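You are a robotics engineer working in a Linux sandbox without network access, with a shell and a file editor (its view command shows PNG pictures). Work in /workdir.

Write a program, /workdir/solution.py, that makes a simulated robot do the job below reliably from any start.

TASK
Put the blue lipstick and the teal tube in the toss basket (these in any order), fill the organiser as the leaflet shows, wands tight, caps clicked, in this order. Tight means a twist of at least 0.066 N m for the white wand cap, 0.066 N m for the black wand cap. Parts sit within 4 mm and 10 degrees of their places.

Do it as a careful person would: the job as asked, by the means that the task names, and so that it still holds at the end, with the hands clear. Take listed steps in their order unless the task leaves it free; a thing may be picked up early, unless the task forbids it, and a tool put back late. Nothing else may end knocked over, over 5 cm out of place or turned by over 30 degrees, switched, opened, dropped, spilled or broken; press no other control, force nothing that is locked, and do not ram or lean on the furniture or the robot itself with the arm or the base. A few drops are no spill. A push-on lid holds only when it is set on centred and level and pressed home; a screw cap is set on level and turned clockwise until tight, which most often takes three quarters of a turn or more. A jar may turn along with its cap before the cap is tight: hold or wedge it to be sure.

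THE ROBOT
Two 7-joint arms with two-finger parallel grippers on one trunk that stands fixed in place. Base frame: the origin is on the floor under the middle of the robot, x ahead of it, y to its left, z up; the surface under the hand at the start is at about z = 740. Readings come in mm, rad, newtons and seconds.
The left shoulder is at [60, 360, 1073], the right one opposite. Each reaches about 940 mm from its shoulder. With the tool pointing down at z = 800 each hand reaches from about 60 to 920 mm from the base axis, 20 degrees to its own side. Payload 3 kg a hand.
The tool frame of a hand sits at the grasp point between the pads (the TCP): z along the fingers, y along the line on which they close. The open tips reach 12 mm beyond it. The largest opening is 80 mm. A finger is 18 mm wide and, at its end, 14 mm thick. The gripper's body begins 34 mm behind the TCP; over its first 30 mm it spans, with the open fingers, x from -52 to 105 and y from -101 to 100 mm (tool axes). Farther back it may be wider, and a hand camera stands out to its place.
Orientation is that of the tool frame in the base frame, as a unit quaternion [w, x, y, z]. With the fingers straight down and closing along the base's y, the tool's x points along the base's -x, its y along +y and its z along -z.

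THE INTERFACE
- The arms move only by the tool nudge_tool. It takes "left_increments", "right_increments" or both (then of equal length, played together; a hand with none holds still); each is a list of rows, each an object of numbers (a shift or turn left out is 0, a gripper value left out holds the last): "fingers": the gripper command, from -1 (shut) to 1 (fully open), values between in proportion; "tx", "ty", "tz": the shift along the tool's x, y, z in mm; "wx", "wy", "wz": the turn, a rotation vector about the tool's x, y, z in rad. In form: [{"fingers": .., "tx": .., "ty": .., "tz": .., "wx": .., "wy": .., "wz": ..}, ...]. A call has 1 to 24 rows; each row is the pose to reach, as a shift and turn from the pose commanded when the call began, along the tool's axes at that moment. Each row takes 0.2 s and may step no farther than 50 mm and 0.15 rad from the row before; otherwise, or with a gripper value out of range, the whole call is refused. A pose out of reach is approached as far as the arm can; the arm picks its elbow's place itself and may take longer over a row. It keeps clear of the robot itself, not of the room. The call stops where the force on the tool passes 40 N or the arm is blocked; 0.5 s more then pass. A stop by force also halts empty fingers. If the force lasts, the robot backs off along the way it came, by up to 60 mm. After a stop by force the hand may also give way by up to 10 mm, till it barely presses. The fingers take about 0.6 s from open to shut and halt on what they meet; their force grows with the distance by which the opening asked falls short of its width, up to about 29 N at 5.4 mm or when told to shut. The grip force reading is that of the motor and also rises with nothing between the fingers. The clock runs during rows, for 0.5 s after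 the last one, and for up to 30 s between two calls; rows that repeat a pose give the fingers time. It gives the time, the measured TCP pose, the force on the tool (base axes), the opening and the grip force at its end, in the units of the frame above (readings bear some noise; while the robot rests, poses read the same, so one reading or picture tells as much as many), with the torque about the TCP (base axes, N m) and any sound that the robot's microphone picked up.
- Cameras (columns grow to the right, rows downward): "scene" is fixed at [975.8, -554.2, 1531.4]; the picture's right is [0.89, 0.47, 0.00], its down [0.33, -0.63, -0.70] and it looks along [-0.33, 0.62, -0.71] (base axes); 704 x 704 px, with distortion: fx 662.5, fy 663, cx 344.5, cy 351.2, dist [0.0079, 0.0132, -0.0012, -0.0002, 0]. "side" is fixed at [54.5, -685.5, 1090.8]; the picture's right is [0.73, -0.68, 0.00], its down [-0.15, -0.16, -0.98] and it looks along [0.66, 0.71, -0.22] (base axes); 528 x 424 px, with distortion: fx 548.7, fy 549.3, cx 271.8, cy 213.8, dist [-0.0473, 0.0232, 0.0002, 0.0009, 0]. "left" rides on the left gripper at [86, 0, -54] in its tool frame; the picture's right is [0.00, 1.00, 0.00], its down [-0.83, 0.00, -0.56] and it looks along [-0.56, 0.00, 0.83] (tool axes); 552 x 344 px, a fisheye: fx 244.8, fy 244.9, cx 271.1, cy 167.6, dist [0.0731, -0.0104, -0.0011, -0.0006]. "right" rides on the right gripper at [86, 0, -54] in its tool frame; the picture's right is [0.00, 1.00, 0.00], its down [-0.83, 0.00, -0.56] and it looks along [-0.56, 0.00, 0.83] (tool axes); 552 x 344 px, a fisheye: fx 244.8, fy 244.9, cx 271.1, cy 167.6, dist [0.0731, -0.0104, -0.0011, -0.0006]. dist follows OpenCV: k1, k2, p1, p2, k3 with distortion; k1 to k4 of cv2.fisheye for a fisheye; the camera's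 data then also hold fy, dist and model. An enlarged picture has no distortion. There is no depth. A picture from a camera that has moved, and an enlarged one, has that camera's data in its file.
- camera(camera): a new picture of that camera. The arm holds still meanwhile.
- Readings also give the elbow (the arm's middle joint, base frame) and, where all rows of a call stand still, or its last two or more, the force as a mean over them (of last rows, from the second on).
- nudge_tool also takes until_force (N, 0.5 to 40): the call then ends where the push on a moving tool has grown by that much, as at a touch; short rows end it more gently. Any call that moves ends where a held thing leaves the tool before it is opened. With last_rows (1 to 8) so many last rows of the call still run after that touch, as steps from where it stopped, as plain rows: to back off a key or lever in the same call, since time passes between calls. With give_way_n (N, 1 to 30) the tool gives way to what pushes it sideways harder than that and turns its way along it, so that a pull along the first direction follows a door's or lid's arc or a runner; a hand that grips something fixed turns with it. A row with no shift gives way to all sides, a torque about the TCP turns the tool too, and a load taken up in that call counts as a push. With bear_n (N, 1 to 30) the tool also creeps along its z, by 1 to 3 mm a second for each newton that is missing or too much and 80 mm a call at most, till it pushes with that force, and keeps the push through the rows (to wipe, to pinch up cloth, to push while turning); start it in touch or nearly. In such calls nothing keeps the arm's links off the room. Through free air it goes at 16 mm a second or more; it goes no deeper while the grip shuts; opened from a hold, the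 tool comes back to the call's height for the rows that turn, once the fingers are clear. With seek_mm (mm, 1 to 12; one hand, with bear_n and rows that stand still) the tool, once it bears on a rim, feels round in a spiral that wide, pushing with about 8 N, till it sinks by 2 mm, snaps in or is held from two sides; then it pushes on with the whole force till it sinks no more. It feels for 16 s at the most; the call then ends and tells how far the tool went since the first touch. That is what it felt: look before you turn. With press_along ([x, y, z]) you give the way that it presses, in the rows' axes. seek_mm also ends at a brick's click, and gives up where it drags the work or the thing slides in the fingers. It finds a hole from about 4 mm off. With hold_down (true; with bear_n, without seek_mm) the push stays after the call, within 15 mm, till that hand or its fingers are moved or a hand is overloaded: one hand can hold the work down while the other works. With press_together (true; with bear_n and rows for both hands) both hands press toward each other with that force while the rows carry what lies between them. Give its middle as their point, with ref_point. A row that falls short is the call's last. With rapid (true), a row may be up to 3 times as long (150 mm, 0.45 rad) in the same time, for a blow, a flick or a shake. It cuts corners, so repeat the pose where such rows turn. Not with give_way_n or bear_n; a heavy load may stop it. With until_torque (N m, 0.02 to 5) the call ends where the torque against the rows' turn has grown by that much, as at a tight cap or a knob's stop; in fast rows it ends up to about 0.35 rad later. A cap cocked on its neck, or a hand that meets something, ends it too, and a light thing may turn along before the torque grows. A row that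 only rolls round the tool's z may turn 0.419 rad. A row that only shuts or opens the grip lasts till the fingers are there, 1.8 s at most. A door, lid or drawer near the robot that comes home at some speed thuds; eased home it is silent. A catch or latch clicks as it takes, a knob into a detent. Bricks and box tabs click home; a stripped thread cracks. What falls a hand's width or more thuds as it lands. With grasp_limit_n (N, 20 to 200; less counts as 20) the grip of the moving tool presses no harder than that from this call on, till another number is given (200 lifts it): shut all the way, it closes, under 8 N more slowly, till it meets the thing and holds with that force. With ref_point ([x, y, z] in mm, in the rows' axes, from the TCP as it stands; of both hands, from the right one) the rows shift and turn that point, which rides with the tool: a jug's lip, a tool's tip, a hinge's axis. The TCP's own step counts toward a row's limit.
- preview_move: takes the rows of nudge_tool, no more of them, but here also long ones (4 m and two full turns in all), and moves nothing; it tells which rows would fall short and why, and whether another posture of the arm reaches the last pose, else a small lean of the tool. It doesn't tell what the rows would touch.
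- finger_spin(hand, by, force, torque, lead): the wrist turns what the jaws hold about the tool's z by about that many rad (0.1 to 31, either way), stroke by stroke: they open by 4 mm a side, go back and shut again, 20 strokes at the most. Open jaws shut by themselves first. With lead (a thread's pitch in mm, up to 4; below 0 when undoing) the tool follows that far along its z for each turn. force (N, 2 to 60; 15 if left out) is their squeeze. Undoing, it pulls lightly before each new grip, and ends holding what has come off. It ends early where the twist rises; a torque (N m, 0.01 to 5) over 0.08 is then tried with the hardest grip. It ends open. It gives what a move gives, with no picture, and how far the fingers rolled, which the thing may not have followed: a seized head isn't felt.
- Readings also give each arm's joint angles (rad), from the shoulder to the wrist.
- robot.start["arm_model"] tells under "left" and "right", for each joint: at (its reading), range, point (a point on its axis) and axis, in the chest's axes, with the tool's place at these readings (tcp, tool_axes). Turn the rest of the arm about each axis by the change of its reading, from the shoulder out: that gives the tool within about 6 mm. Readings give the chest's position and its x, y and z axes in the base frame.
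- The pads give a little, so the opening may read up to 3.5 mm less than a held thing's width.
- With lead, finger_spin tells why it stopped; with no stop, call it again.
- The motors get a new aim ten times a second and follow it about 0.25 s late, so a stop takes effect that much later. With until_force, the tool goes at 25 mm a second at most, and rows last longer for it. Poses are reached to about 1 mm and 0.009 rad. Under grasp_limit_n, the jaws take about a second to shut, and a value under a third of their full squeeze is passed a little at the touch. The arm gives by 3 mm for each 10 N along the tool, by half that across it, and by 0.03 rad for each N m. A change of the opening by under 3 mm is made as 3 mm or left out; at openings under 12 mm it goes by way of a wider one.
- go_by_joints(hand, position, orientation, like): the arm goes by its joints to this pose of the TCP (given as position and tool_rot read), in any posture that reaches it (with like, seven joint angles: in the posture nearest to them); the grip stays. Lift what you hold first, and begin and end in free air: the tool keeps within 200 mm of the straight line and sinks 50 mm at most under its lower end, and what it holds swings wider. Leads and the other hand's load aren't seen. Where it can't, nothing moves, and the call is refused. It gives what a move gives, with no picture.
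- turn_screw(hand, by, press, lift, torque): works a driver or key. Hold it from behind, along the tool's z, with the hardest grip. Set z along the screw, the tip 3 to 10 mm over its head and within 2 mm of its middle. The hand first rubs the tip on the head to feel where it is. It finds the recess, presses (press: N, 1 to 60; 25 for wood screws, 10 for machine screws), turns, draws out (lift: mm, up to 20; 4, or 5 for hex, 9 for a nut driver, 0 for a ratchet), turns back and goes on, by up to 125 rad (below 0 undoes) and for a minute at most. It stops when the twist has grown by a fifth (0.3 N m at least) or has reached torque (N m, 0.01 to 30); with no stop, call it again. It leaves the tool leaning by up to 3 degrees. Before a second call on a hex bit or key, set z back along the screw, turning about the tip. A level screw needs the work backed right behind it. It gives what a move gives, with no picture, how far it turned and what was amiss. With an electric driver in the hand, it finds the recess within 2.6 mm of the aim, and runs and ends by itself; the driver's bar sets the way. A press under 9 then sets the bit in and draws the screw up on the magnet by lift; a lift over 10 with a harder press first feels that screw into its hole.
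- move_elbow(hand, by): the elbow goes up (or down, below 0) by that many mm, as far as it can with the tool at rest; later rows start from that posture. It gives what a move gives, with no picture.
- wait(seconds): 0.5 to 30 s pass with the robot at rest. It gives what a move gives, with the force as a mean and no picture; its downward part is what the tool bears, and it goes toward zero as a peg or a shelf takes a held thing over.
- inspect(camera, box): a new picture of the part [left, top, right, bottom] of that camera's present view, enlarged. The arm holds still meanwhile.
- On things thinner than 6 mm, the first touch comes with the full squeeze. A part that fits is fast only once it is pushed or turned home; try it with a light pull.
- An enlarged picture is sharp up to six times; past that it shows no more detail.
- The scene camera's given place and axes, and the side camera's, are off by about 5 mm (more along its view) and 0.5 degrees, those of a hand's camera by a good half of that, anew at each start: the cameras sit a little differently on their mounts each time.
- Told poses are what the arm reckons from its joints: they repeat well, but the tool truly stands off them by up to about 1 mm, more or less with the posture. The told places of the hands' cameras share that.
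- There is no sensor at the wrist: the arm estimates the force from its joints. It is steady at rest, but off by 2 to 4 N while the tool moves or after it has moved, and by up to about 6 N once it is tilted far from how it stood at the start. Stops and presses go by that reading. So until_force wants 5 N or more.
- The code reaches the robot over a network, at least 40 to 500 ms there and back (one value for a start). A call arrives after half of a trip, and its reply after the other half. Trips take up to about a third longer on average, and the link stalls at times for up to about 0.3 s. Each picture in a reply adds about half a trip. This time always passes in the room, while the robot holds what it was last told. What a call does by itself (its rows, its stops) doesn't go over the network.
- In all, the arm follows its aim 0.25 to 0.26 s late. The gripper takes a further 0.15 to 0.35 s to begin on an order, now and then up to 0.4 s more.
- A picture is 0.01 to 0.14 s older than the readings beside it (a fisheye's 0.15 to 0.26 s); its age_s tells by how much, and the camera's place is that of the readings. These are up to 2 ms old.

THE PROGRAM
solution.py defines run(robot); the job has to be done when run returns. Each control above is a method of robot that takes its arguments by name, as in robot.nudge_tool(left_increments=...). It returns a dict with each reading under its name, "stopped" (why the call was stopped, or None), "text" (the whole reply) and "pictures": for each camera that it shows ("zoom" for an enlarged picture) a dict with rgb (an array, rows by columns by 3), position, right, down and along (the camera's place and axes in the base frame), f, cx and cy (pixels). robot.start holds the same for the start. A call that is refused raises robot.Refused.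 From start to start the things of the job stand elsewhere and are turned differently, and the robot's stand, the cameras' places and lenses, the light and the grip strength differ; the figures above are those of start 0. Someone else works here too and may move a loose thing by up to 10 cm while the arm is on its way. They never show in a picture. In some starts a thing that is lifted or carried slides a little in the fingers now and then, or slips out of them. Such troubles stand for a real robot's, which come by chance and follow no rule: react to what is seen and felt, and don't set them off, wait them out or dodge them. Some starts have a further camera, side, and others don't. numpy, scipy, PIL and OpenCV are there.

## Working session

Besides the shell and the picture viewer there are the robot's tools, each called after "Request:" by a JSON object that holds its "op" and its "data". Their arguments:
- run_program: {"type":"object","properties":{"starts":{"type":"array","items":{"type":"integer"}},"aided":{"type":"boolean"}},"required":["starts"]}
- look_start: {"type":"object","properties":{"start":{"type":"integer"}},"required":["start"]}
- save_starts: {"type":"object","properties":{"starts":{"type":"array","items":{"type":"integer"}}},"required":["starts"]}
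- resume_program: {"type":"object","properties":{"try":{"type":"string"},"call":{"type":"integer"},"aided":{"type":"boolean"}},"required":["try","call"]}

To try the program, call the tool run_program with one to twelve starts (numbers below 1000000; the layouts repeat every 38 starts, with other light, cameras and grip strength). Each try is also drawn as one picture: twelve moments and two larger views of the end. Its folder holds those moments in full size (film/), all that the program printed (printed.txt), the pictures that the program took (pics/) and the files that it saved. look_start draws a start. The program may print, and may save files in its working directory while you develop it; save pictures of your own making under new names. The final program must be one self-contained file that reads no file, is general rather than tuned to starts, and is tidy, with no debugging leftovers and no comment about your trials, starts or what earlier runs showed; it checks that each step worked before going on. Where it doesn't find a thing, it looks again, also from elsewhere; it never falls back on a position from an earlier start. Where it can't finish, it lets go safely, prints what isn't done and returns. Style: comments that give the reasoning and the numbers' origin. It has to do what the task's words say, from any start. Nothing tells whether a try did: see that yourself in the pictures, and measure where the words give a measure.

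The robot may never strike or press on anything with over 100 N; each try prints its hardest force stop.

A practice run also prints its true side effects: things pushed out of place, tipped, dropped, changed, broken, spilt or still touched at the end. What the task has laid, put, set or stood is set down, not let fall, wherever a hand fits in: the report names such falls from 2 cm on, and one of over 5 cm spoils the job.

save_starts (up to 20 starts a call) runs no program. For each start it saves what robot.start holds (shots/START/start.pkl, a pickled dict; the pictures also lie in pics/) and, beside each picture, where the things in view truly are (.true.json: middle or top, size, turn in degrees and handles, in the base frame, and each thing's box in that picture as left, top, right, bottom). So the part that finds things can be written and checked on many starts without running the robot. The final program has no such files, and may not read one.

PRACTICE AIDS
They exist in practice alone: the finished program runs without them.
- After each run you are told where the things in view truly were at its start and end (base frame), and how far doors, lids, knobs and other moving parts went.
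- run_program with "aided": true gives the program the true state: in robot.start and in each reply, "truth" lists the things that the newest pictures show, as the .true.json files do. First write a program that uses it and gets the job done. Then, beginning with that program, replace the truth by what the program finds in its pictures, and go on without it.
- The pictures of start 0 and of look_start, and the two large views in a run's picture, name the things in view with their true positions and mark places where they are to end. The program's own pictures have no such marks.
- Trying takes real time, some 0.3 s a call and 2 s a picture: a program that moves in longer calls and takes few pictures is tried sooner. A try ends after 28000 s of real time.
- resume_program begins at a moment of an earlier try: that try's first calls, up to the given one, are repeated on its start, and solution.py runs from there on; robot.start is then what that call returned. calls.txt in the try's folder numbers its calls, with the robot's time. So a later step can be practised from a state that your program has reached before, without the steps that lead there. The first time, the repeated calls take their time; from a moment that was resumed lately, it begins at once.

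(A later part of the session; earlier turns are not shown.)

```bash
cd /workdir && cat src/f_job.py
```

```text
# ----------------------------------------------------------------------------- the job
# Where the hands look from, as (x, y, yaw) at 260 over the table. Between them they see every
# part of the table from several sides, and past the hand's own fingers.
SURVEY = {'left': ((470, 130, 0), (700, 130, 0), (750, 330, -90), (750, 330, 90), (700, 440, 0), (470, 440, 0)),
          'right': ((470, -270, 0), (700, -270, 0), (750, -150, -90), (750, -150, 90), (700, -30, 0), (470, -30, 0))}
TOUCH = 6    # N: the lightest touch that stands out of the force reading's noise
HIGH = 125   # a foot this far over the table passes over the filled organiser (111)
WOUND = 2.6  # rad: a joint this far round has too little left for the next move
PITCH = 2.4  # of the wands' thread
PLAY = 18    # a bottle can turn this far in its cell, either way
SURE = 0.48  # a survey shows about two thirds of a thing's edges, and a third by chance
FAINT = 0.41  # from close, chance gives up to this share
# Where a thing catches on a rim it is tried beside that place, in steps about as wide as its
# play: farther along the camera's sight, since a picture tells that direction least well.
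PROBES = ((0, 0), (0.9, 0), (-0.9, 0), (0.45, 0.8), (-0.45, -0.8), (0.45, -0.8), (-0.45, 0.8),
          (1.8, 0), (-1.8, 0), (0, 1.6), (0, -1.6), (2.7, 0), (-2.7, 0))


class Job:
    def __init__(self, robot):
        self.failures = Trouble, robot.Refused
        self.arms = [Arm(robot, hand) for hand in HANDS]
        self.active = self.arms[0]
        self.room = Room(self.arms)
        self.things = self.room.things
        self.unsure = True     # the table has to be looked over before the next step
        self.surveys = 0
        self.earlier = []      # the first survey, with all known things masked
        self.dragged = False
        self.seat = None       # the goal at which the held thing rests already
        self.doubted = set()   # the things whose place once didn't show from above it
        self.turned = dict.fromkeys(WANDS, 0.0)
        self.fastened = set()  # the wands that are tight and the caps that have clicked
        self.done = []

    # ------------------------------------------------------------------------- moving
    def try_way(self, arm, pose):
        """Tells whether the arm got there with its joints well clear of their ends."""
        with contextlib.suppress(Short):
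            arm.follow(self.room.way(arm, pose))
            return arm.winding() < WOUND
        return False

    def park(self, arm):
        stuck = arm.pose.apart(arm.home) > 20 and not self.try_way(arm, arm.home)
        if stuck:
            arm.rise_to(arm.home.position[2])
        if stuck or arm.winding() > 1.3:
            arm.unwind()
        if arm.pose.apart(arm.home) > 20:
            raise Trouble(f'the {arm.hand} arm does not get out of the way')

    def travel(self, arm, pose):
        """One arm works at a time, while the other waits at its home. An arm that has wound up
        goes by way of its home too, to unwind; with a load, only when it must."""
        for other in self.arms:
            if other is not arm:
                self.park(other)
        self.active = arm
        if arm.winding() > 1.5 and not arm.held and arm.pose.apart(pose) > 100:
            self.park(arm)
        if not self.try_way(arm, pose):
            self.park(arm)
            arm.follow(self.room.way(arm, pose))

    # ------------------------------------------------------------------------- finding
    def survey(self):
        """Pictures of the whole table, for each arm. Each survey is taken from other places."""
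        shift = np.array(((0, 0), (-50, 55), (-25, -55))[self.surveys % 3])
        self.surveys += 1
        views = []
        for arm in self.arms:
            arm.set_gap(80)
            taken = []
            for *place, yaw in SURVEY[arm.hand]:
                self.travel(arm, Pose(np.r_[place + shift, TABLE + 260], yaw, 0))
                taken.append(arm.look())
            arm.white = np.median([view.picture['rgb'][60:220:4, 100:450:4] for view in taken], (0, 1, 2))  # mostly table
            views.append([View(view.picture, view.tool, arm.white, arm.mount) for view in taken])
        return views

    def calibrate(self, arm, organiser):
        """Two low pictures at opposite yaws, and two high ones from either side."""
        line = (organiser.foot - arm.shoulder) * (1, 1, 0)
        over = organiser.foot - unit(line) * max(10, np.linalg.norm(line) - 730)
        views, spread = [], (60, 70, 80)[self.surveys % 3]
        for yaw, aside, height in ((-spread, 0, 200), (0, -spread, 260), (0, spread, 260), (spread, 0, 200)):
            self.travel(arm, Pose(over + aside * np.cross(Z, unit(line)) + height * Z, bearing(line) + yaw, 0))
            views.append(arm.zoom(organiser.skin, 8))
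        arm.mount, organiser = calibrate(views, organiser)
        return facing_front(views, organiser)

    def look_around(self, near):
        """Finds all things anew, the lost ones likeliest near that point. The first survey also
        calibrates the cameras."""
        surveys = self.survey()
        views, room = sum(surveys, []), self.room
        if 'organiser' not in self.things:
            _, organiser = find_big(views, 'organiser', 1)[0]
            for arm, taken in reversed(list(zip(self.arms, surveys))):
                organiser = self.calibrate(arm, organiser)
                for view in taken:
                    view.remount(arm.mount)
            room.update(organiser)
            room.leaflet = find_leaflet(views)
            room.sheet = leaflet_points(*room.leaflet)
            room.bases.update(dict.fromkeys(WANDS, 'stand'))
        for name in ('organiser', 'basket'):
            contents = [self.things[part] for part in room.contents(name)]
            room.renew(fit_big(views, name, self.things.get(name), contents))
        if room.bases.get('black wand cap') == 'stand':  # the stand is told by this cap, which leaves it last
            room.renew(find_stand(views, self.things['organiser'].foot, self.things.get('stand')))
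        doubtful = self.find_loose(views)
        for name, guesses in doubtful.items():
            room.clutter, room.clear = find_clutter(views, room.others(), room.leaflet)
            self.search(name, guesses, masked(views, room.others(), room.sheet), near)
        room.clutter, room.clear = find_clutter(views, room.others(), room.leaflet)
        if not self.earlier and all(name in self.things for name in ORDER):
            self.earlier = masked(views, room.others(), room.sheet)
        for view in self.earlier:
            view.images.clear()

    def find_loose(self, views):
        """Notes the loose things that clearly stand on the table. Returns the others, and any that
        was lost or lay, each with the poses that are worth a close look."""
        room = self.room
        lost = [name for name in room.last if name not in self.things or self.things[name].lying]
        doubtful = {name: [] for name in ORDER if name not in room.bases}
        for name in doubtful:
            room.forget(name)
        places = open_places(views, room.others(), room.leaflet)
        for name, (score, body) in find_standing(views, [name for name in doubtful if name not in WANDS], places).items():
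            fit = fit_resting(nearest(views, body.foot), body, room.others(), 4, spin=180)
            if score > 0.15 and fit.quality > SURE and name not in lost:
                room.update(fit.body)
                del doubtful[name]
            elif score > 0.15:
                doubtful[name].append(fit.body)
        return doubtful

    def looks_at(self, name, point, points, count, margin=12):
        """Enlarged pictures of the points, from up to `count` sides."""
        for _, arm, pose in itertools.islice(self.room.lookouts(name, point), count):
            self.travel(arm, pose)
            yield arm.zoom(points, margin)

    def in_basket(self, name, needed):
        """Whether that many of three looks show the thing's colour on the basket's floor, over a
        tenth of the area of the lipstick's end."""
        basket = self.things['basket']
        seen = (area_in_basket(view, name, basket) > 30 for view in self.looks_at('basket', basket.middle, basket.skin, 3))
        return needed in itertools.accumulate(seen)

    def search(self, name, guesses, views, near):
        """Looks from close at the guesses, at the places where the thing would hardly show in a
        survey, and wherever its colour has newly appeared. The best fit wins."""
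        room, part = self.room, telling_part(name)
        if name in TOSS and name in room.last and self.in_basket(name, 2):
            return room.admit(room.goal(name, 'basket').body(name))
        known = [goal.body(name) for goal in room.places(name)] + ([room.last[name]] if name in room.last else [])
        spots = itertools.islice(colour_spots(views, self.earlier, name, near), 4)
        leads = [(body.point((part.z0 + part.z1) / 2 * Z), [body]) for body in guesses + known] + [(spot, []) for spot in spots]
        leads.sort(key=lambda lead: any(body in known and not body.lying and np.linalg.norm((body.foot - near)[:2]) > 120
                                        for body in lead[1]))
        box = (15 + 0.7 * KINDS[name].parts[-1].z1) * np.array([X, Y, -X, -Y, Z / 2, -Z / 4])
        best = Fit(None, FAINT, [])
        for spot, poses in leads:
            close = list(self.looks_at(name, spot, spot + box, 4))
            if len(close) > 1:
                best = max(best, fit_anyhow(close, name, spot, poses, room.others(), room.sheet), key=lambda fit: fit.quality)
            if best.quality > SURE + 0.04:
                break
        if best.body:
            room.admit(best.body)

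    def examine(self, view, name, reach, spin=4):
        """Fits a resting thing in a close picture, and notes its place. A thing in a cell keeps
        the yaw that the jaws gave it, which is truer than what shows of it there."""
        old, others = self.things[name], self.room.others(name) + [arm.load() for arm in self.arms if arm.held]
        if len(visible_edges(view, old, others)[0]) < 0.4 * len(old.edges(view.eye)[0]):
            raise Hidden(f'the {name} is hidden')
        spin *= self.room.bases.get(name) != 'organiser'
        body, quality, _ = fit_resting([view], old, others, reach, spin, head_start=0.1 * (spin < 45))
        shift, needed = body.middle - old.middle, 0.2 if name == 'organiser' else 0.35  # its thin lines blur sooner
        if quality < needed or np.linalg.norm(shift) > 1.5 * reach + 1:
            raise Trouble(f'the {name} is not seen where it was')
        # Seen at a slope under 1, a mm of error in height makes more than a mm along the sight.
        sight = old.middle - view.eye
        along = unit(sight * (1, 1, 0))
        trust = min(1, (sight[2] / (sight @ along)) ** 2)
        self.room.update(body.moved((trust - 1) * (shift @ along) * along))
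        return self.things[name]

    def locate(self, name, reach, spin=180):
        """Goes to look at the thing, from up to three sides. A loose one that isn't there is lost."""
        body = self.things[name]
        for view in self.looks_at(name, body.middle, body.skin, 3, 30):
            with contextlib.suppress(Trouble):
                return self.examine(view, name, reach, spin)
        if name in self.room.loose():
            self.room.forget(name)
        raise Trouble(f'the {name} is not seen where it was')

    def examine_load(self, arm, view):
        load = arm.load()
        fit = fit_held(view, load, self.room.others(), arm.pose.position)
        if fit.quality < 0.2:
            raise Trouble(f'the {load.name} is not seen in the hand')
        arm.hold(fit.body)

    # ------------------------------------------------------------------------- taking
    def approach(self, name, plan, gap):
        """Hovers over a planned pose, and returns it as corrected by a last close look."""
        (_, arm, pose), body = plan, self.things[name]
        arm.set_gap(gap)
        self.travel(arm, pose.at_height(body.skin[:, 2].max() + 25))
        with contextlib.suppress(Hidden):
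            self.examine(arm.zoom(body.skin, 15), name, 4)
        seen = self.things[name]
        spin = wrap(seen.yaw - body.yaw)
        return Pose(seen.foot + turn(Z, spin) @ (pose.position - body.foot), pose.yaw + spin, pose.tilt)

    def grip(self, name, plan, gap=None, force=200):
        """Comes straight down on the thing by touch, shuts the jaws on it with at most that force,
        and tells whether they are on its flats."""
        arm = plan.arm
        if not arm:
            raise Trouble(f'no hand can get at the {name}')
        gap = gap or opening(self.things[name], plan.pose)
        pose = self.approach(name, plan, gap)
        arm.go(pose.at_height(arm.pose.position[2] - 2))
        arm.go(pose, step=5, until_force=TOUCH + 2)
        arm.set_gap(0, grasp_limit_n=force)
        arm.settle()
        if not 3 < arm.gap < gap - 4:
            raise Trouble(f'the jaws shut to {arm.gap:.0f} mm on the {name}')
        square = arm.grasp(self.things[name])
        self.seat = self.room.goal(name, BASES[name]) if self.room.bases.get(name) == BASES[name] else None
        self.room.forget(name)
        return square

    def move(self, name, leg):
        """Carries the thing over the leg that the function `leg` plans for it."""
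        self.locate(name, 8)
        goal, plan = leg(name)
        square = self.grip(name, plan, force=20 if name == 'teal tube' else 200)  # the tube is soft
        arm = plan.arm
        arm.rise_to(arm.pose.position[2] + (55 if name in WANDS else 20))  # gently off the table, or out of the stand
        self.put(arm, goal if square or goal.base in (None, 'basket') else self.room.resting_place(name))

    def clear_way(self, name, cost_of):
        for blocker in self.room.blockers(name, cost_of):
            self.move(blocker, self.room.aside)

    def drag_organiser(self):
        plan, gap, shift = self.room.best_hook()
        arm, pose = plan.arm, self.approach('organiser', plan, gap)
        for offset in PROBES:
            arm.go(pose.shifted(turn(Z, pose.yaw) @ (*offset, 14)))
            arm.slide((pose.position[2] - arm.pose.position[2]) * Z, 1.5, until_force=TOUCH)
            if arm.pose.position[2] < pose.position[2] + 3:
                break
        else:
            raise Trouble('the fingers do not go into the cells')
        self.dragged, start = True, arm.pose.position
        arm.slide(shift, 3)
        self.room.update(self.things['organiser'].moved((arm.pose.position - start) * (1, 1, 0)))
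        arm.slide(-1.5 * unit(shift), 1)  # off the cells' walls
        arm.rise_to(pose.position[2] + 40)
        self.locate('organiser', 8, spin=12)

    def push(self, name):
        plan, shift = self.room.best_push(name)
        if not plan.arm:
            raise Trouble(f'no hand can get at the {name}')
        arm, pose = plan.arm, self.approach(name, plan, 0)
        arm.go(pose, step=5, until_force=TOUCH + 2)
        arm.slide(shift, 4, until_force=TOUCH + 2)
        self.room.update(self.things[name].moved((arm.pose.position - pose.position) * (1, 1, 0) - 8 * unit(shift)))
        arm.slide(-4 * unit(shift), 2)
        arm.rise_to(TABLE + 130)

    # ------------------------------------------------------------------------- putting
    def over(self, arm, goal, yaw, height):
        """Brings the held thing over the goal as it is to rest, with its foot at that height."""
        pose = holding(arm.held, goal.foot, yaw if goal.yaw is None else yaw + wrap(goal.yaw - yaw, 90), goal.lean)
        rise = height - goal.foot[2]
        above = pose.shifted(rise * Z)
        if pose.tilt > 0 and height >= TABLE + HIGH:  # back along the fingers, the camera sees the goal better
            back, points = rise * (pose.axes[:, 2] / pose.axes[2, 2] - Z), self.room.obstacles()
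            poses = [above.shifted(share * back) for share in (1, 0.5)]
            above = next((p for p in poses if self.room.cost(arm, p, arm.gap, points, goal.foot) < math.inf), above)
        self.travel(arm, above)

    def aim(self, arm, base, reach):
        """Looks at the held thing and at what takes it in one picture, and tells whether that was
        seen. A bottle or a lipstick that doesn't show is taken to be in the middle of its cell."""
        view = arm.zoom(np.vstack([arm.load().skin, self.things[base].skin]), 10 + 2 * reach)
        if base != 'basket':  # there a few mm don't matter
            self.examine_load(arm, view)
        with contextlib.suppress(Trouble):
            self.examine(view, base, reach)
            return True
        if base in CELLS:
            with contextlib.suppress(Trouble):
                self.examine(view, 'organiser', reach, spin=0)
                self.room.update(resting(base, self.room.goal(base, 'organiser').foot, self.things[base].yaw))
                return True
        return False

    def lower(self, arm, goal, offset):
        """Steers the held thing's foot down the goal's line, in short steps while it enters, and
        stops at a touch. Returns how far above the goal that was. Each step takes out half of
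        the sideways error, as the arm's own scatter makes up the other half."""
        target, free = goal.foot + turn(Z, arm.pose.yaw) @ (*offset, 0), arm.force
        for step in range(20):
            left = target - arm.load().foot
            above = arm.load().foot[2] - goal.entry
            if goal.base in (None, 'basket') or above < -5:
                # It goes on past the goal to meet the floor, but a slanting thing would give way unfelt.
                arm.slide((left[2] - 8 * (goal.lean <= 90)) * Z, 3, until_force=TOUCH)
                if (left := arm.load().foot[2] - goal.foot[2]) > 2.5:  # a tilted hand's force can feign a touch
                    reply = arm.slide(-(left + 2) * Z, 1.5, until_force=TOUCH)
                    if not reply['stopped'] and arm.load().foot[2] > goal.foot[2] + 5 and arm.force - free < TOUCH:
                        raise Short(f'the {arm.hand} arm does not get down to the place')
                break
            reply = arm.slide(np.r_[left[:2] * (0.5 if step else 1), -max(2.5, above / 3)], 1.5, until_force=TOUCH)
            if reply['stopped'] or arm.force - free > TOUCH:  # a short call can end before its stop acts
                break
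        return arm.load().foot[2] - goal.foot[2]

    def put(self, arm, goal):
        name, base = arm.held.name, self.things.get(goal.base)
        pose = self.room.best_place(arm, arm.held, goal, slack=1.5).pose
        if not pose:
            raise Trouble(f'the hand has no room to put the {name}')
        hover = 9 + (base.foot[2] + base.height if base else goal.foot[2] + 20)
        if goal.base not in (None, 'stand'):
            self.over(arm, goal, pose.yaw, TABLE + HIGH)
            # If a new survey has vouched for the place since it was missed, touch will have to do.
            if not self.aim(arm, goal.base, 8) and name not in self.doubted:
                self.doubted.add(name)
                raise Trouble(f'the {goal.base} is not seen where it was')
            if goal.base != 'basket':
                self.over(arm, self.room.goal(name, goal.base), pose.yaw, hover)
                self.aim(arm, goal.base, 3)
            goal = self.room.goal(name, goal.base, goal.lean)
        self.over(arm, goal, pose.yaw, hover)
        if goal.base == 'stand':  # its holes are known from the wands that stood in them
            self.examine_load(arm, arm.zoom(arm.load().skin))
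        arm.clicked = False
        for offset in PROBES:
            above = self.lower(arm, goal, offset)
            if goal.base in (None, 'basket') and above < 28:  # it may have slid, or stand on the other
                break
            if above < -6:
                raise Trouble(f'the {name} meets nothing at its place')
            if above < 8:  # every rim is 20 or more above its floor
                break
            arm.rise_to(arm.pose.position[2] + max(3, goal.entry + 6 - arm.load().foot[2]))
        else:
            raise Trouble(f'the {name} stays {above:.0f} mm above its place')
        self.seat = goal
        if name in CAPS and base:
            self.click(arm)
        self.release(arm, goal)

    def release(self, arm, goal):
        """Lets go, draws the fingers straight up, and checks in a picture that the thing stays."""
        gap = arm.gap
        arm.set_gap(gap + 1 + RELEASE)
        if arm.gap < gap + 2:  # wedged between walls, the fingers would lift those along
            arm.set_gap(0)
            arm.rise_to(arm.pose.position[2] + 8)
            arm.set_gap(gap + 1 + RELEASE)
        load, arm.held = arm.load(), None
        body = self.things[load.name] = goal._replace(foot=(*load.foot[:2], goal.foot[2]), yaw=load.yaw).body(load.name)
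        if goal.base:
            self.room.bases[load.name] = goal.base
        arm.rise_to(max(body.skin[:, 2].max(), goal.entry) + 28)
        if goal.base != 'basket':
            with contextlib.suppress(Trouble):
                return self.examine(arm.zoom(body.skin, 15), load.name, 3)
        self.check(load.name)

    def check(self, name):
        """Makes sure that the thing is where it is believed to be, and forgets it if not."""
        try:
            if self.room.bases.get(name) != 'basket':
                return self.locate(name, 3)
            if not self.in_basket(name, 1):
                raise Trouble(f'the {name} is not seen in the basket')
        except Trouble:
            self.room.forget(name)
            raise

    # ------------------------------------------------------------------------- fastening
    def click(self, arm):
        """Presses a cap home. Its catch takes under 24 N; 40 N would stop the arm."""
        for force in (20, 28):
            if not arm.clicked:
                arm.slide(-14 * Z, 1.5, until_force=force)
        if not arm.clicked:
            raise Trouble(f'the {arm.held.name} did not click')
        self.fastened.add(arm.held.name)

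    def press(self, name):
        """For a cap that came to sit on its lipstick without a click."""
        plan = self.room.best_grip(self.things[name], self.room.goal(name, CAPS[name]))
        self.grip(name, plan)
        plan.arm.clicked = False
        self.click(plan.arm)
        self.release(plan.arm, self.seat)

    def stroke(self, arm, sweep):
        """Turns the held cap clockwise by up to `sweep`, and tells whether it came tight: then the
        bottle turns along until its cell stops it, and is turned back square afterwards.
        The twist read is off by up to 0.2 N m, so 0.3 is asked for, twice at the same angle. At
        about 0.4 the square cap pries the jaws apart instead, a mm for every 5 degrees."""
        start, foot, gap, wall = arm.pose, arm.load().foot, arm.gap, -math.inf

        def turned():
            return start.yaw - arm.pose.yaw

        def roll(to, **options):
            angles = np.linspace(turned(), to, int(abs(to - turned()) / 3) + 3)
            poses = [holding(arm.held, foot - PITCH * angle / 360 * Z, start.yaw - angle) for angle in angles]
            return arm.relative(poses[0], poses[1:], **options)['stopped']

        arm.slide(-0.7 * Z, 1)  # a light push, so that the thread takes
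        for _ in range(30):
            end = max(sweep, wall + 6)
            if turned() > end - 2:
                break
            stopped = roll(min(turned() + 20, end), until_torque=0.3)
            pried = max(arm.gap - gap, 0)
            met = turned() - 5 * pried
            if pried > 1 or stopped and abs(met - wall) < 2.5:
                roll(met - PLAY)
                return True
            if stopped and met > wall:
                wall = met
                roll(wall - 8)
        return False

    def tighten(self, name):
        """The thread takes a turn and a half. A stop long before that is tried with a new grip."""
        stops = 0
        while self.turned[name] < 1100:
            plan, sweep = self.room.best_stroke(self.things[name], self.active)
            self.grip(name, plan, KINDS[name].width + REGRIP, force=20)
            arm, yaw = plan.arm, plan.arm.pose.yaw
            stops = stops + 1 if self.stroke(arm, sweep) else 0
            self.turned[name] += max(yaw - arm.pose.yaw, 20)
            self.release(arm, self.seat._replace(foot=self.seat.foot - PITCH * min(self.turned[name] / 360, 1.5) * Z))
            if stops > (self.turned[name] < 450):
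                return self.fastened.add(name)
        raise Trouble(f'the {name} turns without coming tight')

    # ------------------------------------------------------------------------- the whole
    def prepare(self):
        """Drags the organiser nearer, once, if the hands could hardly work where it stands, and
        sets aside what they could hardly get at later."""
        if not self.dragged and self.room.organiser_is_awkward():
            self.clear_way('organiser', lambda room: room.best_hook()[0].cost)
            if self.room.best_hook()[0].arm:
                self.drag_organiser()
        for name in self.room.hemmed_in():
            self.clear_way(name, lambda room: room.aside(name)[1].cost)
            self.move(name, self.room.aside)

    def bring(self, name):
        for _ in range(5):
            if name not in self.things:
                raise Trouble(f'the {name} is not found')
            if self.room.bases.get(name) == BASES[name]:
                break
            self.clear_way(name, lambda room: room.route(name)[1].cost)
            if self.things[name].lying and self.room.route(name)[1].cost == math.inf:
                self.clear_way(name, lambda room: room.best_push(name)[0].cost)
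                self.push(name)
            self.move(name, self.room.route)
        else:
            raise Trouble(f'the {name} does not get to its place')
        if name in WANDS and name not in self.fastened:
            self.tighten(name)
        if name in CAPS and name not in self.fastened:
            self.press(name)

    def clear_hand(self):
        """Leaves the hand empty and above everything. A thing that has reached its place stays
        there, since it may be fast already; any other is set down."""
        arm = self.active
        with contextlib.suppress(Trouble):  # it may turn out here that the hand is empty
            arm.settle()
        if not arm.held:
            arm.set_gap(max(arm.gap + RELEASE, 24))
            return arm.rise_to(TABLE + 200)
        if self.seat:
            return self.release(arm, self.seat)
        arm.rise_to(TABLE + 200)
        goals = self.room.resting_place(arm.held.name), self.room.free_spot(arm.held.name, lying=True)
        self.put(arm, min(goals, key=lambda goal: self.room.best_place(arm, arm.held, goal).cost + goal.lean / 10))

    def persist(self, step, *name):
        """Tries a step until the same has gone wrong four times, and tells whether it worked."""
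        troubles = []
        while len(troubles) < 12 and all(troubles.count(text) < 4 for text in troubles):
            try:
                if self.unsure:
                    near = self.active.pose.position
                    self.clear_hand()
                    self.look_around(near)
                self.unsure = False
                step(*name)
                return True
            except self.failures as trouble:
                print(f'Looking again: {trouble}.')
                troubles.append(str(trouble))
                if isinstance(trouble, Blocked):
                    self.active.snags.append(self.active.pose)
                self.unsure = True
        return False

    def work(self):
        """The steps have an order, so the first that can't be done ends the work."""
        self.persist(self.prepare)
        for name in ORDER:
            if not self.persist(self.bring, name):
                break
            self.done.append(name)

    def withdraw(self):
        """Leaves both hands empty and at home. What can't be put anywhere else is set down
        straight below the hand, by touch."""
        arm = self.active
        with contextlib.suppress(*self.failures):
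            self.clear_hand()
        with contextlib.suppress(*self.failures):
            if arm.held:
                arm.slide((TABLE - 10 - arm.load().foot[2]) * Z, 10, until_force=TOUCH)
                arm.held = None
                self.clear_hand()
            for arm in self.arms:
                self.park(arm)


def run(robot):
    job = Job(robot)
    try:
        job.work()
    finally:
        job.withdraw()
        missing = [name for name in ORDER if name not in job.done]
        print(f"Not done: {', '.join(missing)}." if missing else 'All is in its place.')
```

```bash
cd /workdir && cat src/z_dev.py z_drop3.txt lg.py; ls runs | tail -12
```

```text
# ============================================================ development tail (not in the final program)
import pickle,time,traceback,os,random
EXTRA=[]
np.set_printoptions(precision=1,suppress=True,linewidth=200)
def log(*a): print(*a,file=open('log.txt','a'))
TN={'gold cap':'gold lipstick cap','black cap':'black lipstick cap','red cap':'red lipstick cap','gold lipstick':'gold satin lipstick','black lipstick':'black satin lipstick','red lipstick':'red satin lipstick','green lipstick':'green satin lipstick','organiser':'marble organiser','basket':'toss basket'}
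class Spy:
    def __init__(s,r): s.r=r; s.start=r.start; s.Refused=r.Refused; s.n=0; s.T={t['name']:t for t in r.start.get('truth',[])}; s.clock=0; s.hook=None; s.inh=None; s.drop=None; s.drops=[]; s.rnd=random.Random(int(r.start['left_position'][0]*1000+r.start['pictures']['left']['rgb'].sum()))
    def __getattr__(s,k):
        def call(**a):
            if s.hook: s.hook()
            r=None
            if k=='nudge_tool' and s.drop:
                key=[x for x in a if 'incr' in x][0]; rows=a[key]; arm=s.job.arms[key[0]=='r']
                if arm.held and 'fingers' not in rows[0] and not s.job.seat and arm.load().foot[2]>755:
                    at=[i for i in range(5,len(rows)-5) if not a.get('until_force') and s.rnd.random()<s.drop(arm.held.name)][:1]
                    if at:
                        i=at[0]; rows=[dict(x) for x in (rows+rows[-1:]*3)[:min(24,i+4)]]; rows[max(0,i-1)]['fingers']=(arm.gap+6)/40-1
                        s.r.nudge_tool(**{key:rows}); r=s.r.nudge_tool(**{key:[{'fingers':-1},{},{}]}); r['stopped']='the held thing left the tool'; s.drops.append(arm.held.name)
                        log('  DROP #%d'%s.n,arm.held.name,'row',i,'of',len(a[key]),'from foot',arm.load().foot,'to hand',r[arm.hand+'_position'])
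            r=r or getattr(s.r,k)(**a); s.n+=1; s.clock=r.get('clock',s.clock)
            ex=[l for l in r['text'].split('\n') if l.startswith(('heard','stopped')) or 'short' in l]
            if k=='nudge_tool':
                h='left' if 'left_increments' in a else 'right'; rows=a[h+'_increments']; o={x:y for x,y in a.items() if 'incr' not in x}
                log('      #%d %s %d rows'%(s.n,h[0],len(rows)),o or '','f=%.2f'%rows[0]['fingers'] if 'fingers' in rows[0] else '',r[h+'_position'],'y%.0f'%(bearing(Rotation.from_quat(np.roll(r[h+'_tool_rot'],-1)).as_matrix()[:,1])-90),'F',r[h+'_ft_force'],'M',r[h+'_moment'][2],'gap',r[h+'_finger_gap'],'J %.1f %.1f %.1f %.1f e%d'%(*np.array(r[h+'_joint angles'])[[0,2,4,6]],r[h+'_elbow'][2]),[e[:70] for e in ex] or '')
            elif k=='go_by_joints': log('  unwind #%d'%s.n,a['hand'],r[a['hand']+'_joint angles'],ex)
            elif ex: log('      #%d'%s.n,k,ex)
            for t in r.get('truth',[]):
                o=s.T.get(t['name']); c=lambda t:np.array(t.get('centre') or t['top'])
                if o and (np.linalg.norm(c(o)-c(t))>3 or abs(o.get('tilt',0)-t.get('tilt',0))>3) and not any(a.held and TN.get(a.held.name,a.held.name)==t['name'] for a in s.job.arms):
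                    log('   !! #%d moved'%s.n,t['name'],c(o),'->',c(t),'tilt',t.get('tilt'),'yaw',t['yaw'])
                s.T[t['name']]=t
                for A in s.job.arms:
                    if A.held and TN.get(A.held.name,A.held.name)==t['name'] and A.hand+'_position' in r:
                        R=Rotation.from_quat(np.roll(r[A.hand+'_tool_rot'],-1)).as_matrix(); p=(c(t)-r[A.hand+'_position'])@R
                        if s.inh and s.inh[0]==t['name'] and np.linalg.norm(p-s.inh[1])>2:
                            log('   ~~ #%d slid'%s.n,t['name'],(p-s.inh[1])@A.held.axes,'tilt',t.get('tilt'),'expected %.0f'%np.degrees(np.arccos(np.clip((R@A.held.axes)[2,2],-1,1))),'foot z %.0f'%(r[A.hand+'_position']+R@A.held.foot)[2],'held %.0fs'%(s.clock-s.inh[2])); s.inh=t['name'],p,s.inh[2]
                        elif not s.inh or s.inh[0]!=t['name']: s.inh=t['name'],p,s.clock
            if not any(A.held for A in s.job.arms): s.inh=None
            return r
        return call
    def vs(s,b):
        t=s.T.get(TN.get(b.name,b.name))
        if not t: return ''
        c=np.array(t.get('centre') or t['top']); m=b.point(b.height/2*Z) if 'centre' in t else b.foot
        s.err=np.abs(m-c).max()
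        return 'err %s dyaw %.0f ttilt %s'%(m-c,wrap(b.yaw-t['yaw'],b.kind.period or 1e-9),t.get('tilt'))
_run=run
def run(robot):
    spy=Spy(robot); kept=[]
    def keep(tag,view,bodies,others):
        p=dict(view.picture); p['rgb']=cv2.imencode('.jpg',p['rgb'],[1,97])[1]
        kept.append(dict(tag=tag,n=spy.n,pic=p,tool=view.tool,white=view.white,eye=view.eye,axes=view.axes,bodies=[(b.name,b.foot,b.axes) for b in bodies],others=[(b.name,b.foot,b.axes) for b in others],T=dict(spy.T)))
    def wrap_(cls,name,before=None,after=None):
        f=getattr(cls,name); static=isinstance(cls.__dict__[name],staticmethod)
        def g(*a,**k):
            if before: before(*a,**k)
            r=f(*a,**k)
            if after: after(r,*a,**k)
            return r
        setattr(cls,name,staticmethod(g) if static else g)
    G=globals(); fe=G['fit_resting']; last=[]
    def fit_edges_(views,body,others,*a,**k):
        f=fe(views,body,others,*a,**k); last.append((body,f)); return f
    G['fit_resting']=fit_edges_
    fh=G['fit_held']
    def fit_held_(view,load,*a):
        f=fh(view,load,*a); last.append((load,f)); return f
    G['fit_held']=fit_held_
    def tried(name):
        f=getattr(Job,name)
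        def g(job,*a,**k):
            last.clear(); view=[x for x in a if isinstance(x,View)][0]
            try: return f(job,*a,**k)
            finally:
                for b,x in last: log('    #%d'%spy.n,name,b.name,'q %.2f'%x.quality,'shift',x.body.foot-b.foot,spy.vs(x.body))
                if last: keep(name,view,[last[0][0]]+[x.body for b,x in last],job.room.others())
        setattr(Job,name,g)
    tried('examine'); tried('examine_load')
    P=lambda p:'%s %s yaw %.0f tilt %.0f cost %.1f'%(p.arm.hand,p.pose.position,p.pose.yaw,p.pose.tilt,p.cost) if p.arm else 'none'
    wrap_(Job,'__init__',lambda j,r:setattr(spy,'job',j))
    wrap_(Job,'bring',lambda j,n:log('== #%d t=%.0f'%(spy.n,spy.clock),n))
    wrap_(Job,'grip',lambda j,n,p,*a,**k:log('  grip',n,P(p)),lambda r,j,n,p,*a,**k:log('  gripped',r,p.arm.gap))
    wrap_(Job,'put',lambda j,arm,g:log('  put to',g.base,g.foot,'lean %d'%g.lean))
    wrap_(Job,'push',lambda j,n:log('  push',n),lambda r,j,n:log('  pushed',spy.vs(j.things[n])))
    wrap_(Job,'drag_organiser',lambda j:log('  drag',j.things['organiser'].foot),lambda r,j:log('  dragged',j.things['organiser'].foot,spy.vs(j.things['organiser'])))
    wrap_(Room,'renew',lambda room,f:log('  renew',f.body.name,'q %.2f'%f.quality,spy.vs(f.body)))
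    wrap_(Job,'lower',after=lambda r,j,arm,goal,off:log('  lower',off,'above %.1f'%r,'tip off',(arm.load().foot-goal.foot)[:2],'yaw %.0f tilt %.0f'%arm.pose[1:],spy.vs(arm.load())))
    wrap_(Job,'stroke',after=lambda r,j,arm,sw:log('  stroke done',r,'yaw %.0f'%arm.pose.yaw,'tip z %.1f'%arm.load().foot[2]))
    ab=G['area_in_basket']; G['area_in_basket']=lambda *a:(lambda r:(log('  basket area',a[1],r),r)[1])(ab(*a))
    def saveviews(r,j):
        if j.surveys>1:
            for v in sum(r,[]): keep('survey%d'%j.surveys,v,[],j.room.others())
    wrap_(Job,'survey',after=saveviews)
    wrap_(Job,'calibrate',after=lambda r,j,arm,o:log('  mount',arm.hand,arm.mount,spy.vs(r)))
    wrap_(Job,'look_around',after=lambda r,j,v:log('  found',j.room.leaflet[0],'missing',[n for n in ORDER if n not in j.things],[(n,j.room.bases.get(n),'lean %.0f'%b.lean,spy.vs(b)) for n,b in j.things.items() if spy.vs(b) and (b.lying or spy.err>4)]))
    wrap_(Job,'search',lambda j,n,g,*a:log('  search',n,len(g),spy.T.get(TN.get(n,n))),lambda r,j,n,*a:log('  searched',n,j.room.bases.get(n),spy.vs(j.things[n]) if n in j.things else 'NOT FOUND'))
    fa=G['fit_anyhow']
    def fa_(views,name,spot,guesses,others,sheet):
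        f=fa(views,name,spot,guesses,others,sheet); log('    #%d anyhow'%spy.n,name,spot,len(guesses),'q %.2f'%f.quality,'lean %.0f'%f.body.lean,f.body.middle,spy.vs(f.body))
        for v in views: keep('anyhow',v,[f.body],others)
        return f
    G['fit_anyhow']=fa_
    wrap_(Trouble,'__init__',lambda t,m:log('  TROUBLE #%d'%spy.n,m)) if '__init__' in Trouble.__dict__ else setattr(Trouble,'__init__',lambda t,m:log('  TROUBLE #%d'%spy.n,m))
    t0=time.time()
    for f in EXTRA: f(spy,keep)
    try: _run(spy)
    except Exception as e: log(traceback.format_exc()); print('EXC',repr(e)[:200])
    j=spy.job; print('done %d/15'%len(j.done),'calls',spy.n,'real %.0f cpu %.0f'%(time.time()-t0,time.process_time())); log('END done',len(j.done),spy.n,spy.clock)
    log('FINAL',[(n,t.get('centre'),t['yaw'],t.get('tilt')) for n,t in spy.T.items()])
    pickle.dump(kept,open('kept.pkl','wb'))
import sys,re
# lg.py run from to [all]
L=open('/workdir/runs/%s/log.txt'%sys.argv[1]).read().split('\n'); a,b=int(sys.argv[2]),int(sys.argv[3]); n=0
for l in L:
    m=re.search(r'#(\d+)',l)
    if m: n=int(m.group(1))
    if a<=n<=b and (len(sys.argv)>4 or not l.startswith('      #') or 'heard' in l) and not l.startswith(('FINAL','  File','    ~','    ^')):
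        print(re.sub(r'\s+',' ',l.replace("{'until_force': ",'uf').replace('the force on the tool changed by as much','TOUCH').replace('stopped in ',''))[:190])
028_start97
028_start98
028_start99
029_start98
030_start106
030_start107
030_start108
030_start109
030_start111
030_start113
030_start124
030_start136cat: z_drop3.txt: No such file or directory
```

```bash
cd /workdir && cat src/z_drop3.txt; ls src; grep -nE "TROUBLE|!!|~~|DROP|search|anyhow|found|push|drag|unwind|Trace|^==" runs/030_start124/log.txt | cut -c1-260 | head -80
```

```text
EXTRA.append(lambda spy,keep:setattr(spy,'drop',lambda n:0 if n in spy.drops else 0.06 if 'tube' in n else 0.04 if 'wand' in n else 0.006))
a_things.py
b_see.py
c_find.py
c_gone.py
d_arm.py
e_plan.py
f_job.py
z_collect.py
z_dev.py
z_drop.txt
z_drop2.txt
z_drop3.txt
z_exp.py
z_reach.py
35:  found [871.3 123.9 740. ] missing [] []
36:== #70 t=118 teal tube
77:== #111 t=229 blue lipstick
119:== #154 t=312 pink lip cream
150:== #185 t=353 orange lip cream
182:== #217 t=400 purple lip cream
213:== #247 t=442 brown lip cream
246:== #280 t=496 white wand cap
260:  DROP #293 white wand cap row 11 of 18 from foot [753.3 -35.5 807.3] to hand [655.4, 86.8, 943.7]
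262:   ~~ #294 slid white wand cap [   5.8  190.6 -157.9] tilt 90 expected 0 foot z 864 held 5s
263:  TROUBLE #294 the white wand cap slipped out of the fingers
288:  search white wand cap 0 {'name': 'white wand cap', 'centre': [620.0, -101.0, 749.0], 'size': [19.0, 19.0, 86.0], 'yaw': 56.0, 'tilt': 90, 'foot_top_z': [740.0, 759.0]}
293:  unwind #349 left [-0.218, -0.782, -0.265, 2.854, -0.211, 1.059, -0.302] []
297:    #356 anyhow white wand cap [656.4  87.  771.7] 1 q 0.20 lean 90 [634.2 126.8 779.7] err [ 14.2 227.8  30.7] dyaw -22 ttilt 90
305:    #371 anyhow white wand cap [ 650. -120.  750.] 0 q 0.48 lean 90 [ 619.1 -100.3  749.7] err [-0.9  0.7  0.7] dyaw 0 ttilt 90
313:    #386 anyhow white wand cap [566. 108. 780.] 0 q 0.33 lean 121 [601.2 141.9 767.6] err [-18.8 242.9  18.6] dyaw -16 ttilt 90
319:    #400 anyhow white wand cap [654. 628. 810.] 0 q 0.29 lean 86 [648.5 672.2 825.7] err [ 28.5 773.2  76.7] dyaw 22 ttilt 90
327:    #415 anyhow white wand cap [ 550. -444.  810.] 0 q 0.18 lean 57 [ 555.  -475.8  832.7] err [ -65.  -374.8   83.7] dyaw 16 ttilt 90
334:    #430 anyhow white wand cap [753.1 -35.3 758. ] 1 q 0.16 lean 90 [727.4 -47.9 749.7] err [107.4  53.1   0.7] dyaw 18 ttilt 90
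342:    #447 anyhow white wand cap [753.1 -35.3 758. ] 1 q 0.13 lean 90 [727.7 -47.7 749.7] err [107.7  53.3   0.7] dyaw 16 ttilt 90
343:  searched white wand cap None err [-0.9  0.7  0.7] dyaw 0 ttilt 90
344:  found [871.3 123.9 740. ] missing [] [('white wand cap', None, 'lean 90', 'err [-0.9  0.7  0.7] dyaw 0 ttilt 90')]
345:== #447 t=888 white wand cap
376:  TROUBLE #476 the white wand cap meets nothing at its place
378:   !! #478 moved pink lip cream [656.  86. 783.] -> [656.  86. 873.] tilt 0 yaw 171.0
381:   !! #479 moved pink lip cream [656.  86. 873.] -> [753. -36. 832.] tilt 0 yaw 77.0
391:   !! #487 moved pink lip cream [752. -35. 831.] -> [752. -36. 834.] tilt 0 yaw 77.0
404:   !! #496 moved pink lip cream [751. -37. 834.] -> [753. -36. 831.] tilt 0 yaw 77.0
412:   !! #501 moved pink lip cream [752. -37. 833.] -> [755. -36. 831.] tilt 0 yaw 77.0
417:   !! #504 moved pink lip cream [754. -36. 831.] -> [751. -35. 831.] tilt 0 yaw 77.0
425:   !! #509 moved pink lip cream [749. -36. 832.] -> [752. -37. 831.] tilt 0 yaw 77.0
430:   !! #512 moved pink lip cream [752. -37. 834.] -> [755. -38. 831.] tilt 0 yaw 77.0
435:   !! #515 moved pink lip cream [755. -37. 831.] -> [751. -34. 831.] tilt 0 yaw 77.0
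439:  TROUBLE #517 the white wand cap stays 53 mm above its place
441:   !! #520 moved pink lip cream [750. -34. 831.] -> [749. -35. 871.] tilt 0 yaw 77.0
444:   !! #521 moved pink lip cream [749. -35. 871.] -> [753. -35. 833.] tilt 0 yaw 77.0
479:   !! #549 moved pink lip cream [753. -35. 833.] -> [750. -35. 831.] tilt 0 yaw 77.0
494:   !! #559 moved pink lip cream [753. -37. 832.] -> [750. -35. 831.] tilt 0 yaw 77.0
498:  TROUBLE #561 the white wand cap stays 54 mm above its place
500:   !! #563 moved pink lip cream [749. -35. 834.] -> [749. -34. 874.] tilt 0 yaw 77.0
503:   !! #564 moved pink lip cream [749. -34. 874.] -> [753. -36. 832.] tilt 0 yaw 76.0
537:   !! #591 moved pink lip cream [753. -35. 833.] -> [750. -35. 831.] tilt 0 yaw 76.0
555:  TROUBLE #603 the white wand cap stays 54 mm above its place
557:   !! #605 moved pink lip cream [753. -36. 834.] -> [753. -35. 874.] tilt 1 yaw 76.0
560:   !! #606 moved pink lip cream [753. -35. 874.] -> [753. -35. 833.] tilt 0 yaw 76.0
599:   !! #637 moved pink lip cream [750. -34. 834.] -> [753. -34. 831.] tilt 1 yaw 77.0
611:   !! #645 moved pink lip cream [750. -38. 832.] -> [750. -35. 831.] tilt 1 yaw 78.0
615:  TROUBLE #647 the white wand cap stays 54 mm above its place
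617:   !! #649 moved pink lip cream [750. -34. 831.] -> [749. -34. 872.] tilt 1 yaw 78.0
620:   !! #650 moved pink lip cream [749. -34. 872.] -> [752. -36. 832.] tilt 1 yaw 77.0
639:   !! #667 moved pink lip cream [753. -35. 834.] -> [751. -35. 831.] tilt 1 yaw 77.0
647:   !! #672 moved pink lip cream [751. -36. 834.] -> [752. -35. 831.] tilt 1 yaw 77.0
672:   !! #689 moved pink lip cream [749. -35. 831.] -> [750. -35. 834.] tilt 1 yaw 77.0
673:  TROUBLE #689 the white wand cap stays 54 mm above its place
675:   !! #691 moved pink lip cream [750. -35. 834.] -> [750. -35. 874.] tilt 1 yaw 77.0
678:   !! #692 moved pink lip cream [750. -35. 874.] -> [752. -35. 832.] tilt 1 yaw 77.0
699:   !! #709 moved pink lip cream [751. -36. 834.] -> [752. -36. 831.] tilt 0 yaw 77.0
722:   !! #725 moved pink lip cream [751. -36. 834.] -> [755. -36. 831.] tilt 1 yaw 77.0
727:   !! #728 moved pink lip cream [755. -36. 831.] -> [751. -34. 831.] tilt 0 yaw 77.0
731:  TROUBLE #730 the white wand cap stays 54 mm above its place
```

```bash
cd /workdir && python lg.py 030_start124 446 482 a; sed -n 246,262p runs/030_start124/log.txt | cut -c1-220
```

```text
 #447 anyhow white wand cap [753.1 -35.3 758. ] 1 q 0.13 lean 90 [727.7 -47.7 749.7] err [107.7 53.3 0.7] dyaw 16 ttilt 90
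 searched white wand cap None err [-0.9 0.7 0.7] dyaw 0 ttilt 90
 found [871.3 123.9 740. ] missing [] [('white wand cap', None, 'lean 90', 'err [-0.9 0.7 0.7] dyaw 0 ttilt 90')]
== #447 t=888 white wand cap
 #448 l 20 rows [329.1, 499.6, 1027.6] y0 F [1.5, -0.8, -0.7] M 0.0 gap 79.9 J -0.5 -0.0 -0.0 -0.5 e1358 
 #449 r 17 rows [617.5, -98.9, 890.8] y60 F [0.3, 1.1, 1.4] M -0.1 gap 79.9 J -1.9 2.3 0.6 -1.0 e1294 
 #451 examine white wand cap q 0.45 shift [ 0.3 0.2 -0. ] err [-0.6 1. 0.7] dyaw 0 ttilt 90
 grip white wand cap right [586.1 -77.9 757.7] yaw 146 tilt -40 cost 7.5
 #452 r 3 rows f=-0.38 [617.5, -98.9, 890.7] y60 F [0.4, 1.1, 1.4] M -0.1 gap 24.4 J -1.9 2.3 0.6 -1.0 e1294 
 #453 r 17 rows [329.9, -499.9, 1031.3] y-0 F [0.6, -0.2, 1.1] M -0.02 gap 24.4 J -1.0 0.6 0.5 -0.9 e1328 
 #454 r 24 rows [586.0, -77.0, 860.6] y-214 F [0.2, 4.3, 1.1] M -0.18 gap 24.4 J -1.6 2.2 -0.3 -1.5 e1277 
 #455 r 3 rows [586.4, -79.3, 783.7] y-214 F [1.1, 2.6, 2.4] M -0.01 gap 24.4 J -1.7 2.3 -0.3 -1.4 e1224 
 #457 examine white wand cap q 0.50 shift [-0.3 -0.1 -0. ] err [-0.9 0.9 0.7] dyaw 0 ttilt 90
 #458 r 1 rows [585.5, -78.1, 781.7] y-214 F [1.4, 3.0, 3.0] M -0.07 gap 24.4 J -1.7 2.3 -0.3 -1.4 e1222 
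 #459 r 5 rows uf8} [585.5, -77.9, 757.1] y-214 F [0.6, 2.1, 2.7] M 0.05 gap 24.4 J -1.7 2.3 -0.3 -1.4 e1205 
 #460 r 3 rows {'grasp_limit_n': 200} f=-1.00 [585.5, -78.0, 757.1] y-214 F [0.7, 2.1, 2.7] M 0.03 gap 18.1 J -1.7 2.3 -0.3 -1.4 e1205 
 gripped True 18.1
 #462 r 6 rows [585.6, -77.5, 812.1] y-214 F [1.8, 3.3, 2.1] M -0.32 gap 18.1 J -1.7 2.2 -0.3 -1.5 e1247 
 put to pink lip cream [656.4 87. 765.7] lean 0
 #463 r 22 rows [637.0, -38.7, 948.3] y81 F [0.7, -0.7, 1.4] M -0.03 gap 18.1 J -2.1 2.4 1.6 -2.1 e1322 
 #465 examine_load white wand cap q 0.54 shift [-0.3 -0.2 -0.5] err [-0.5 0.7 0.4] dyaw -0 ttilt 0
 #465 examine pink lip cream q 0.65 shift [-0.2 -0.6 -0. ] err [0.2 0.5 0. ] dyaw -0 ttilt 0
 #466 r 8 rows [655.4, 80.2, 909.8] y81 F [0.7, -1.0, 1.6] M 0.27 gap 18.1 J -2.0 2.4 1.8 -2.0 e1255 
 #468 examine_load white wand cap q 0.54 shift [ 0.3 1. -8. ] err [-0.5 1.1 -6.9] dyaw -0 ttilt 0
 #468 examine pink lip cream q 0.60 shift [-0.1 1.5 0. ] err [0.2 2.3 0. ] dyaw -0 ttilt 0
 #469 r 2 rows [655.2, 80.5, 916.9] y81 F [1.6, -0.2, 0.8] M 0.09 gap 18.1 J -2.0 2.4 1.7 -2.0 e1257 
 #470 r 3 rows uf6} [655.1, 80.1, 913.7] y81 F [1.3, -0.7, 1.7] M 0.14 gap 18.1 J -2.0 2.4 1.7 -2.0 e1255 
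 #471 r 2 rows uf6} [655.1, 80.0, 911.4] y81 F [0.9, -0.4, 2.0] M 0.17 gap 18.1 J -2.0 2.4 1.7 -2.0 e1255 
 #472 r 2 rows uf6} [655.1, 80.0, 909.0] y81 F [1.1, -0.3, 2.1] M 0.2 gap 18.1 J -2.0 2.4 1.7 -2.0 e1253 
 #473 r 2 rows uf6} [655.7, 80.3, 905.6] y81 F [0.3, -0.6, 1.5] M 0.13 gap 18.1 J -2.0 2.4 1.8 -2.0 e1252 
 #474 r 2 rows uf6} [655.8, 80.1, 903.0] y81 F [0.7, -0.2, 1.4] M 0.08 gap 18.1 J -2.0 2.4 1.8 -2.0 e1250 
 #475 r 2 rows uf6} [654.9, 79.7, 901.4] y81 F [0.2, -0.3, 1.8] M 0.1 gap 18.1 J -2.0 2.4 1.8 -2.0 e1250 
 #476 r 18 rows uf6} [655.5, 79.6, 849.5] y81 F [1.0, 0.8, 4.4] M 0.22 gap 18.1 J -2.0 2.5 1.9 -2.0 e1221 
 lower (0, 0) above -8.0 tip off [ 0.2 -0.4] yaw 81 tilt 50 err [ 0.3 1.4 -7.3] dyaw -0 ttilt 0
 TROUBLE #476 the white wand cap meets nothing at its place
 #478 r 10 rows [654.7, 79.4, 939.3] y81 F [0.6, -0.6, 0.8] M 0.04 gap 18.1 J -2.0 2.4 1.7 -1.9 e1268 
 !! #478 moved pink lip cream [656. 86. 783.] -> [656. 86. 873.] tilt 0 yaw 171.0
 put to stand [753.1 -35.3 752. ] lean 0
 #479 r 19 rows [745.5, -33.2, 898.8] y-14 F [1.3, 2.5, 2.1] M -0.17 gap 18.1 J -1.7 1.9 1.1 0.4 e1102 
 !! #479 moved pink lip cream [656. 86. 873.] -> [753. -36. 832.] tilt 0 yaw 77.0
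 #481 examine_load white wand cap q 0.32 shift [-0. -0.4 -0.2] err [ 0.2 1. -7.2] dyaw 0 ttilt 0
 #482 r 2 rows uf6} [745.6, -33.2, 897.4] y-14 F [0.9, 2.4, 5.3] M -0.2 gap 18.1 J -1.7 1.9 1.1 0.4 e1100 
== #280 t=496 white wand cap
      #281 l 16 rows   [330.3, 499.1, 1031.7] y-0 F [-0.7, -0.2, 0.6] M 0.01 gap 24.4 J -0.2 -0.3 -0.3 -0.3 e1349 
      #282 r 20 rows   [751.6, -35.9, 889.1] y60 F [0.1, -0.2, 2.0] M -0.06 gap 24.4 J 0.3 0.2 -0.1 -0.5 e1203 
    #284 examine white wand cap q 0.68 shift [ 2.1 -0.2 -0. ] err [-0.9 -0.1  0. ] dyaw -0 ttilt 0
  grip white wand cap right [753.1 -35.1 832. ] yaw 76 tilt 0 cost 0.7
      #285 r 3 rows  f=-0.28 [751.6, -35.8, 889.2] y60 F [0.0, -0.3, 2.1] M -0.06 gap 29.2 J 0.3 0.2 -0.1 -0.5 e1203 
      #286 r 8 rows   [752.7, -34.8, 863.2] y76 F [-0.2, -0.5, 0.2] M -0.08 gap 29.2 J 0.3 0.2 -0.2 -0.8 e1192 
    #288 examine white wand cap q 0.68 shift [-0.  -0.2 -0. ] err [-0.9 -0.3  0. ] dyaw 0 ttilt 0
      #289 r 1 rows   [752.9, -35.1, 861.8] y76 F [0.4, 0.1, 1.2] M -0.05 gap 29.2 J 0.3 0.2 -0.2 -0.8 e1189 
      #290 r 6 rows {'until_force': 8}  [753.4, -35.4, 831.5] y76 F [-0.2, 0.5, 0.8] M 0.06 gap 29.2 J 0.3 0.2 -0.2 -0.8 e1172 
      #291 r 3 rows {'grasp_limit_n': 200} f=-1.00 [753.4, -35.4, 831.3] y76 F [-0.1, 0.4, 0.8] M 0.09 gap 18.5 J 0.3 0.2 -0.2 -0.8 e1172 
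  gripped True 18.5
      #293 r 6 rows   [753.6, -35.5, 886.6] y76 F [0.7, -0.5, -0.7] M -0.18 gap 18.5 J 0.3 0.2 -0.2 -0.8 e1198 
  put to pink lip cream [656.4  87.  765.7] lean 0
  DROP #293 white wand cap row 11 of 18 from foot [753.3 -35.5 807.3] to hand [655.4, 86.8, 943.7]
      #294 r 18 rows   [655.4, 86.8, 943.7] y-189 F [1.0, 0.8, 1.0] M -0.04 gap 0.0 J 0.3 0.5 -0.4 -2.1 e1237 
   ~~ #294 slid white wand cap [   5.8  190.6 -157.9] tilt 90 expected 0 foot z 864 held 5s
```

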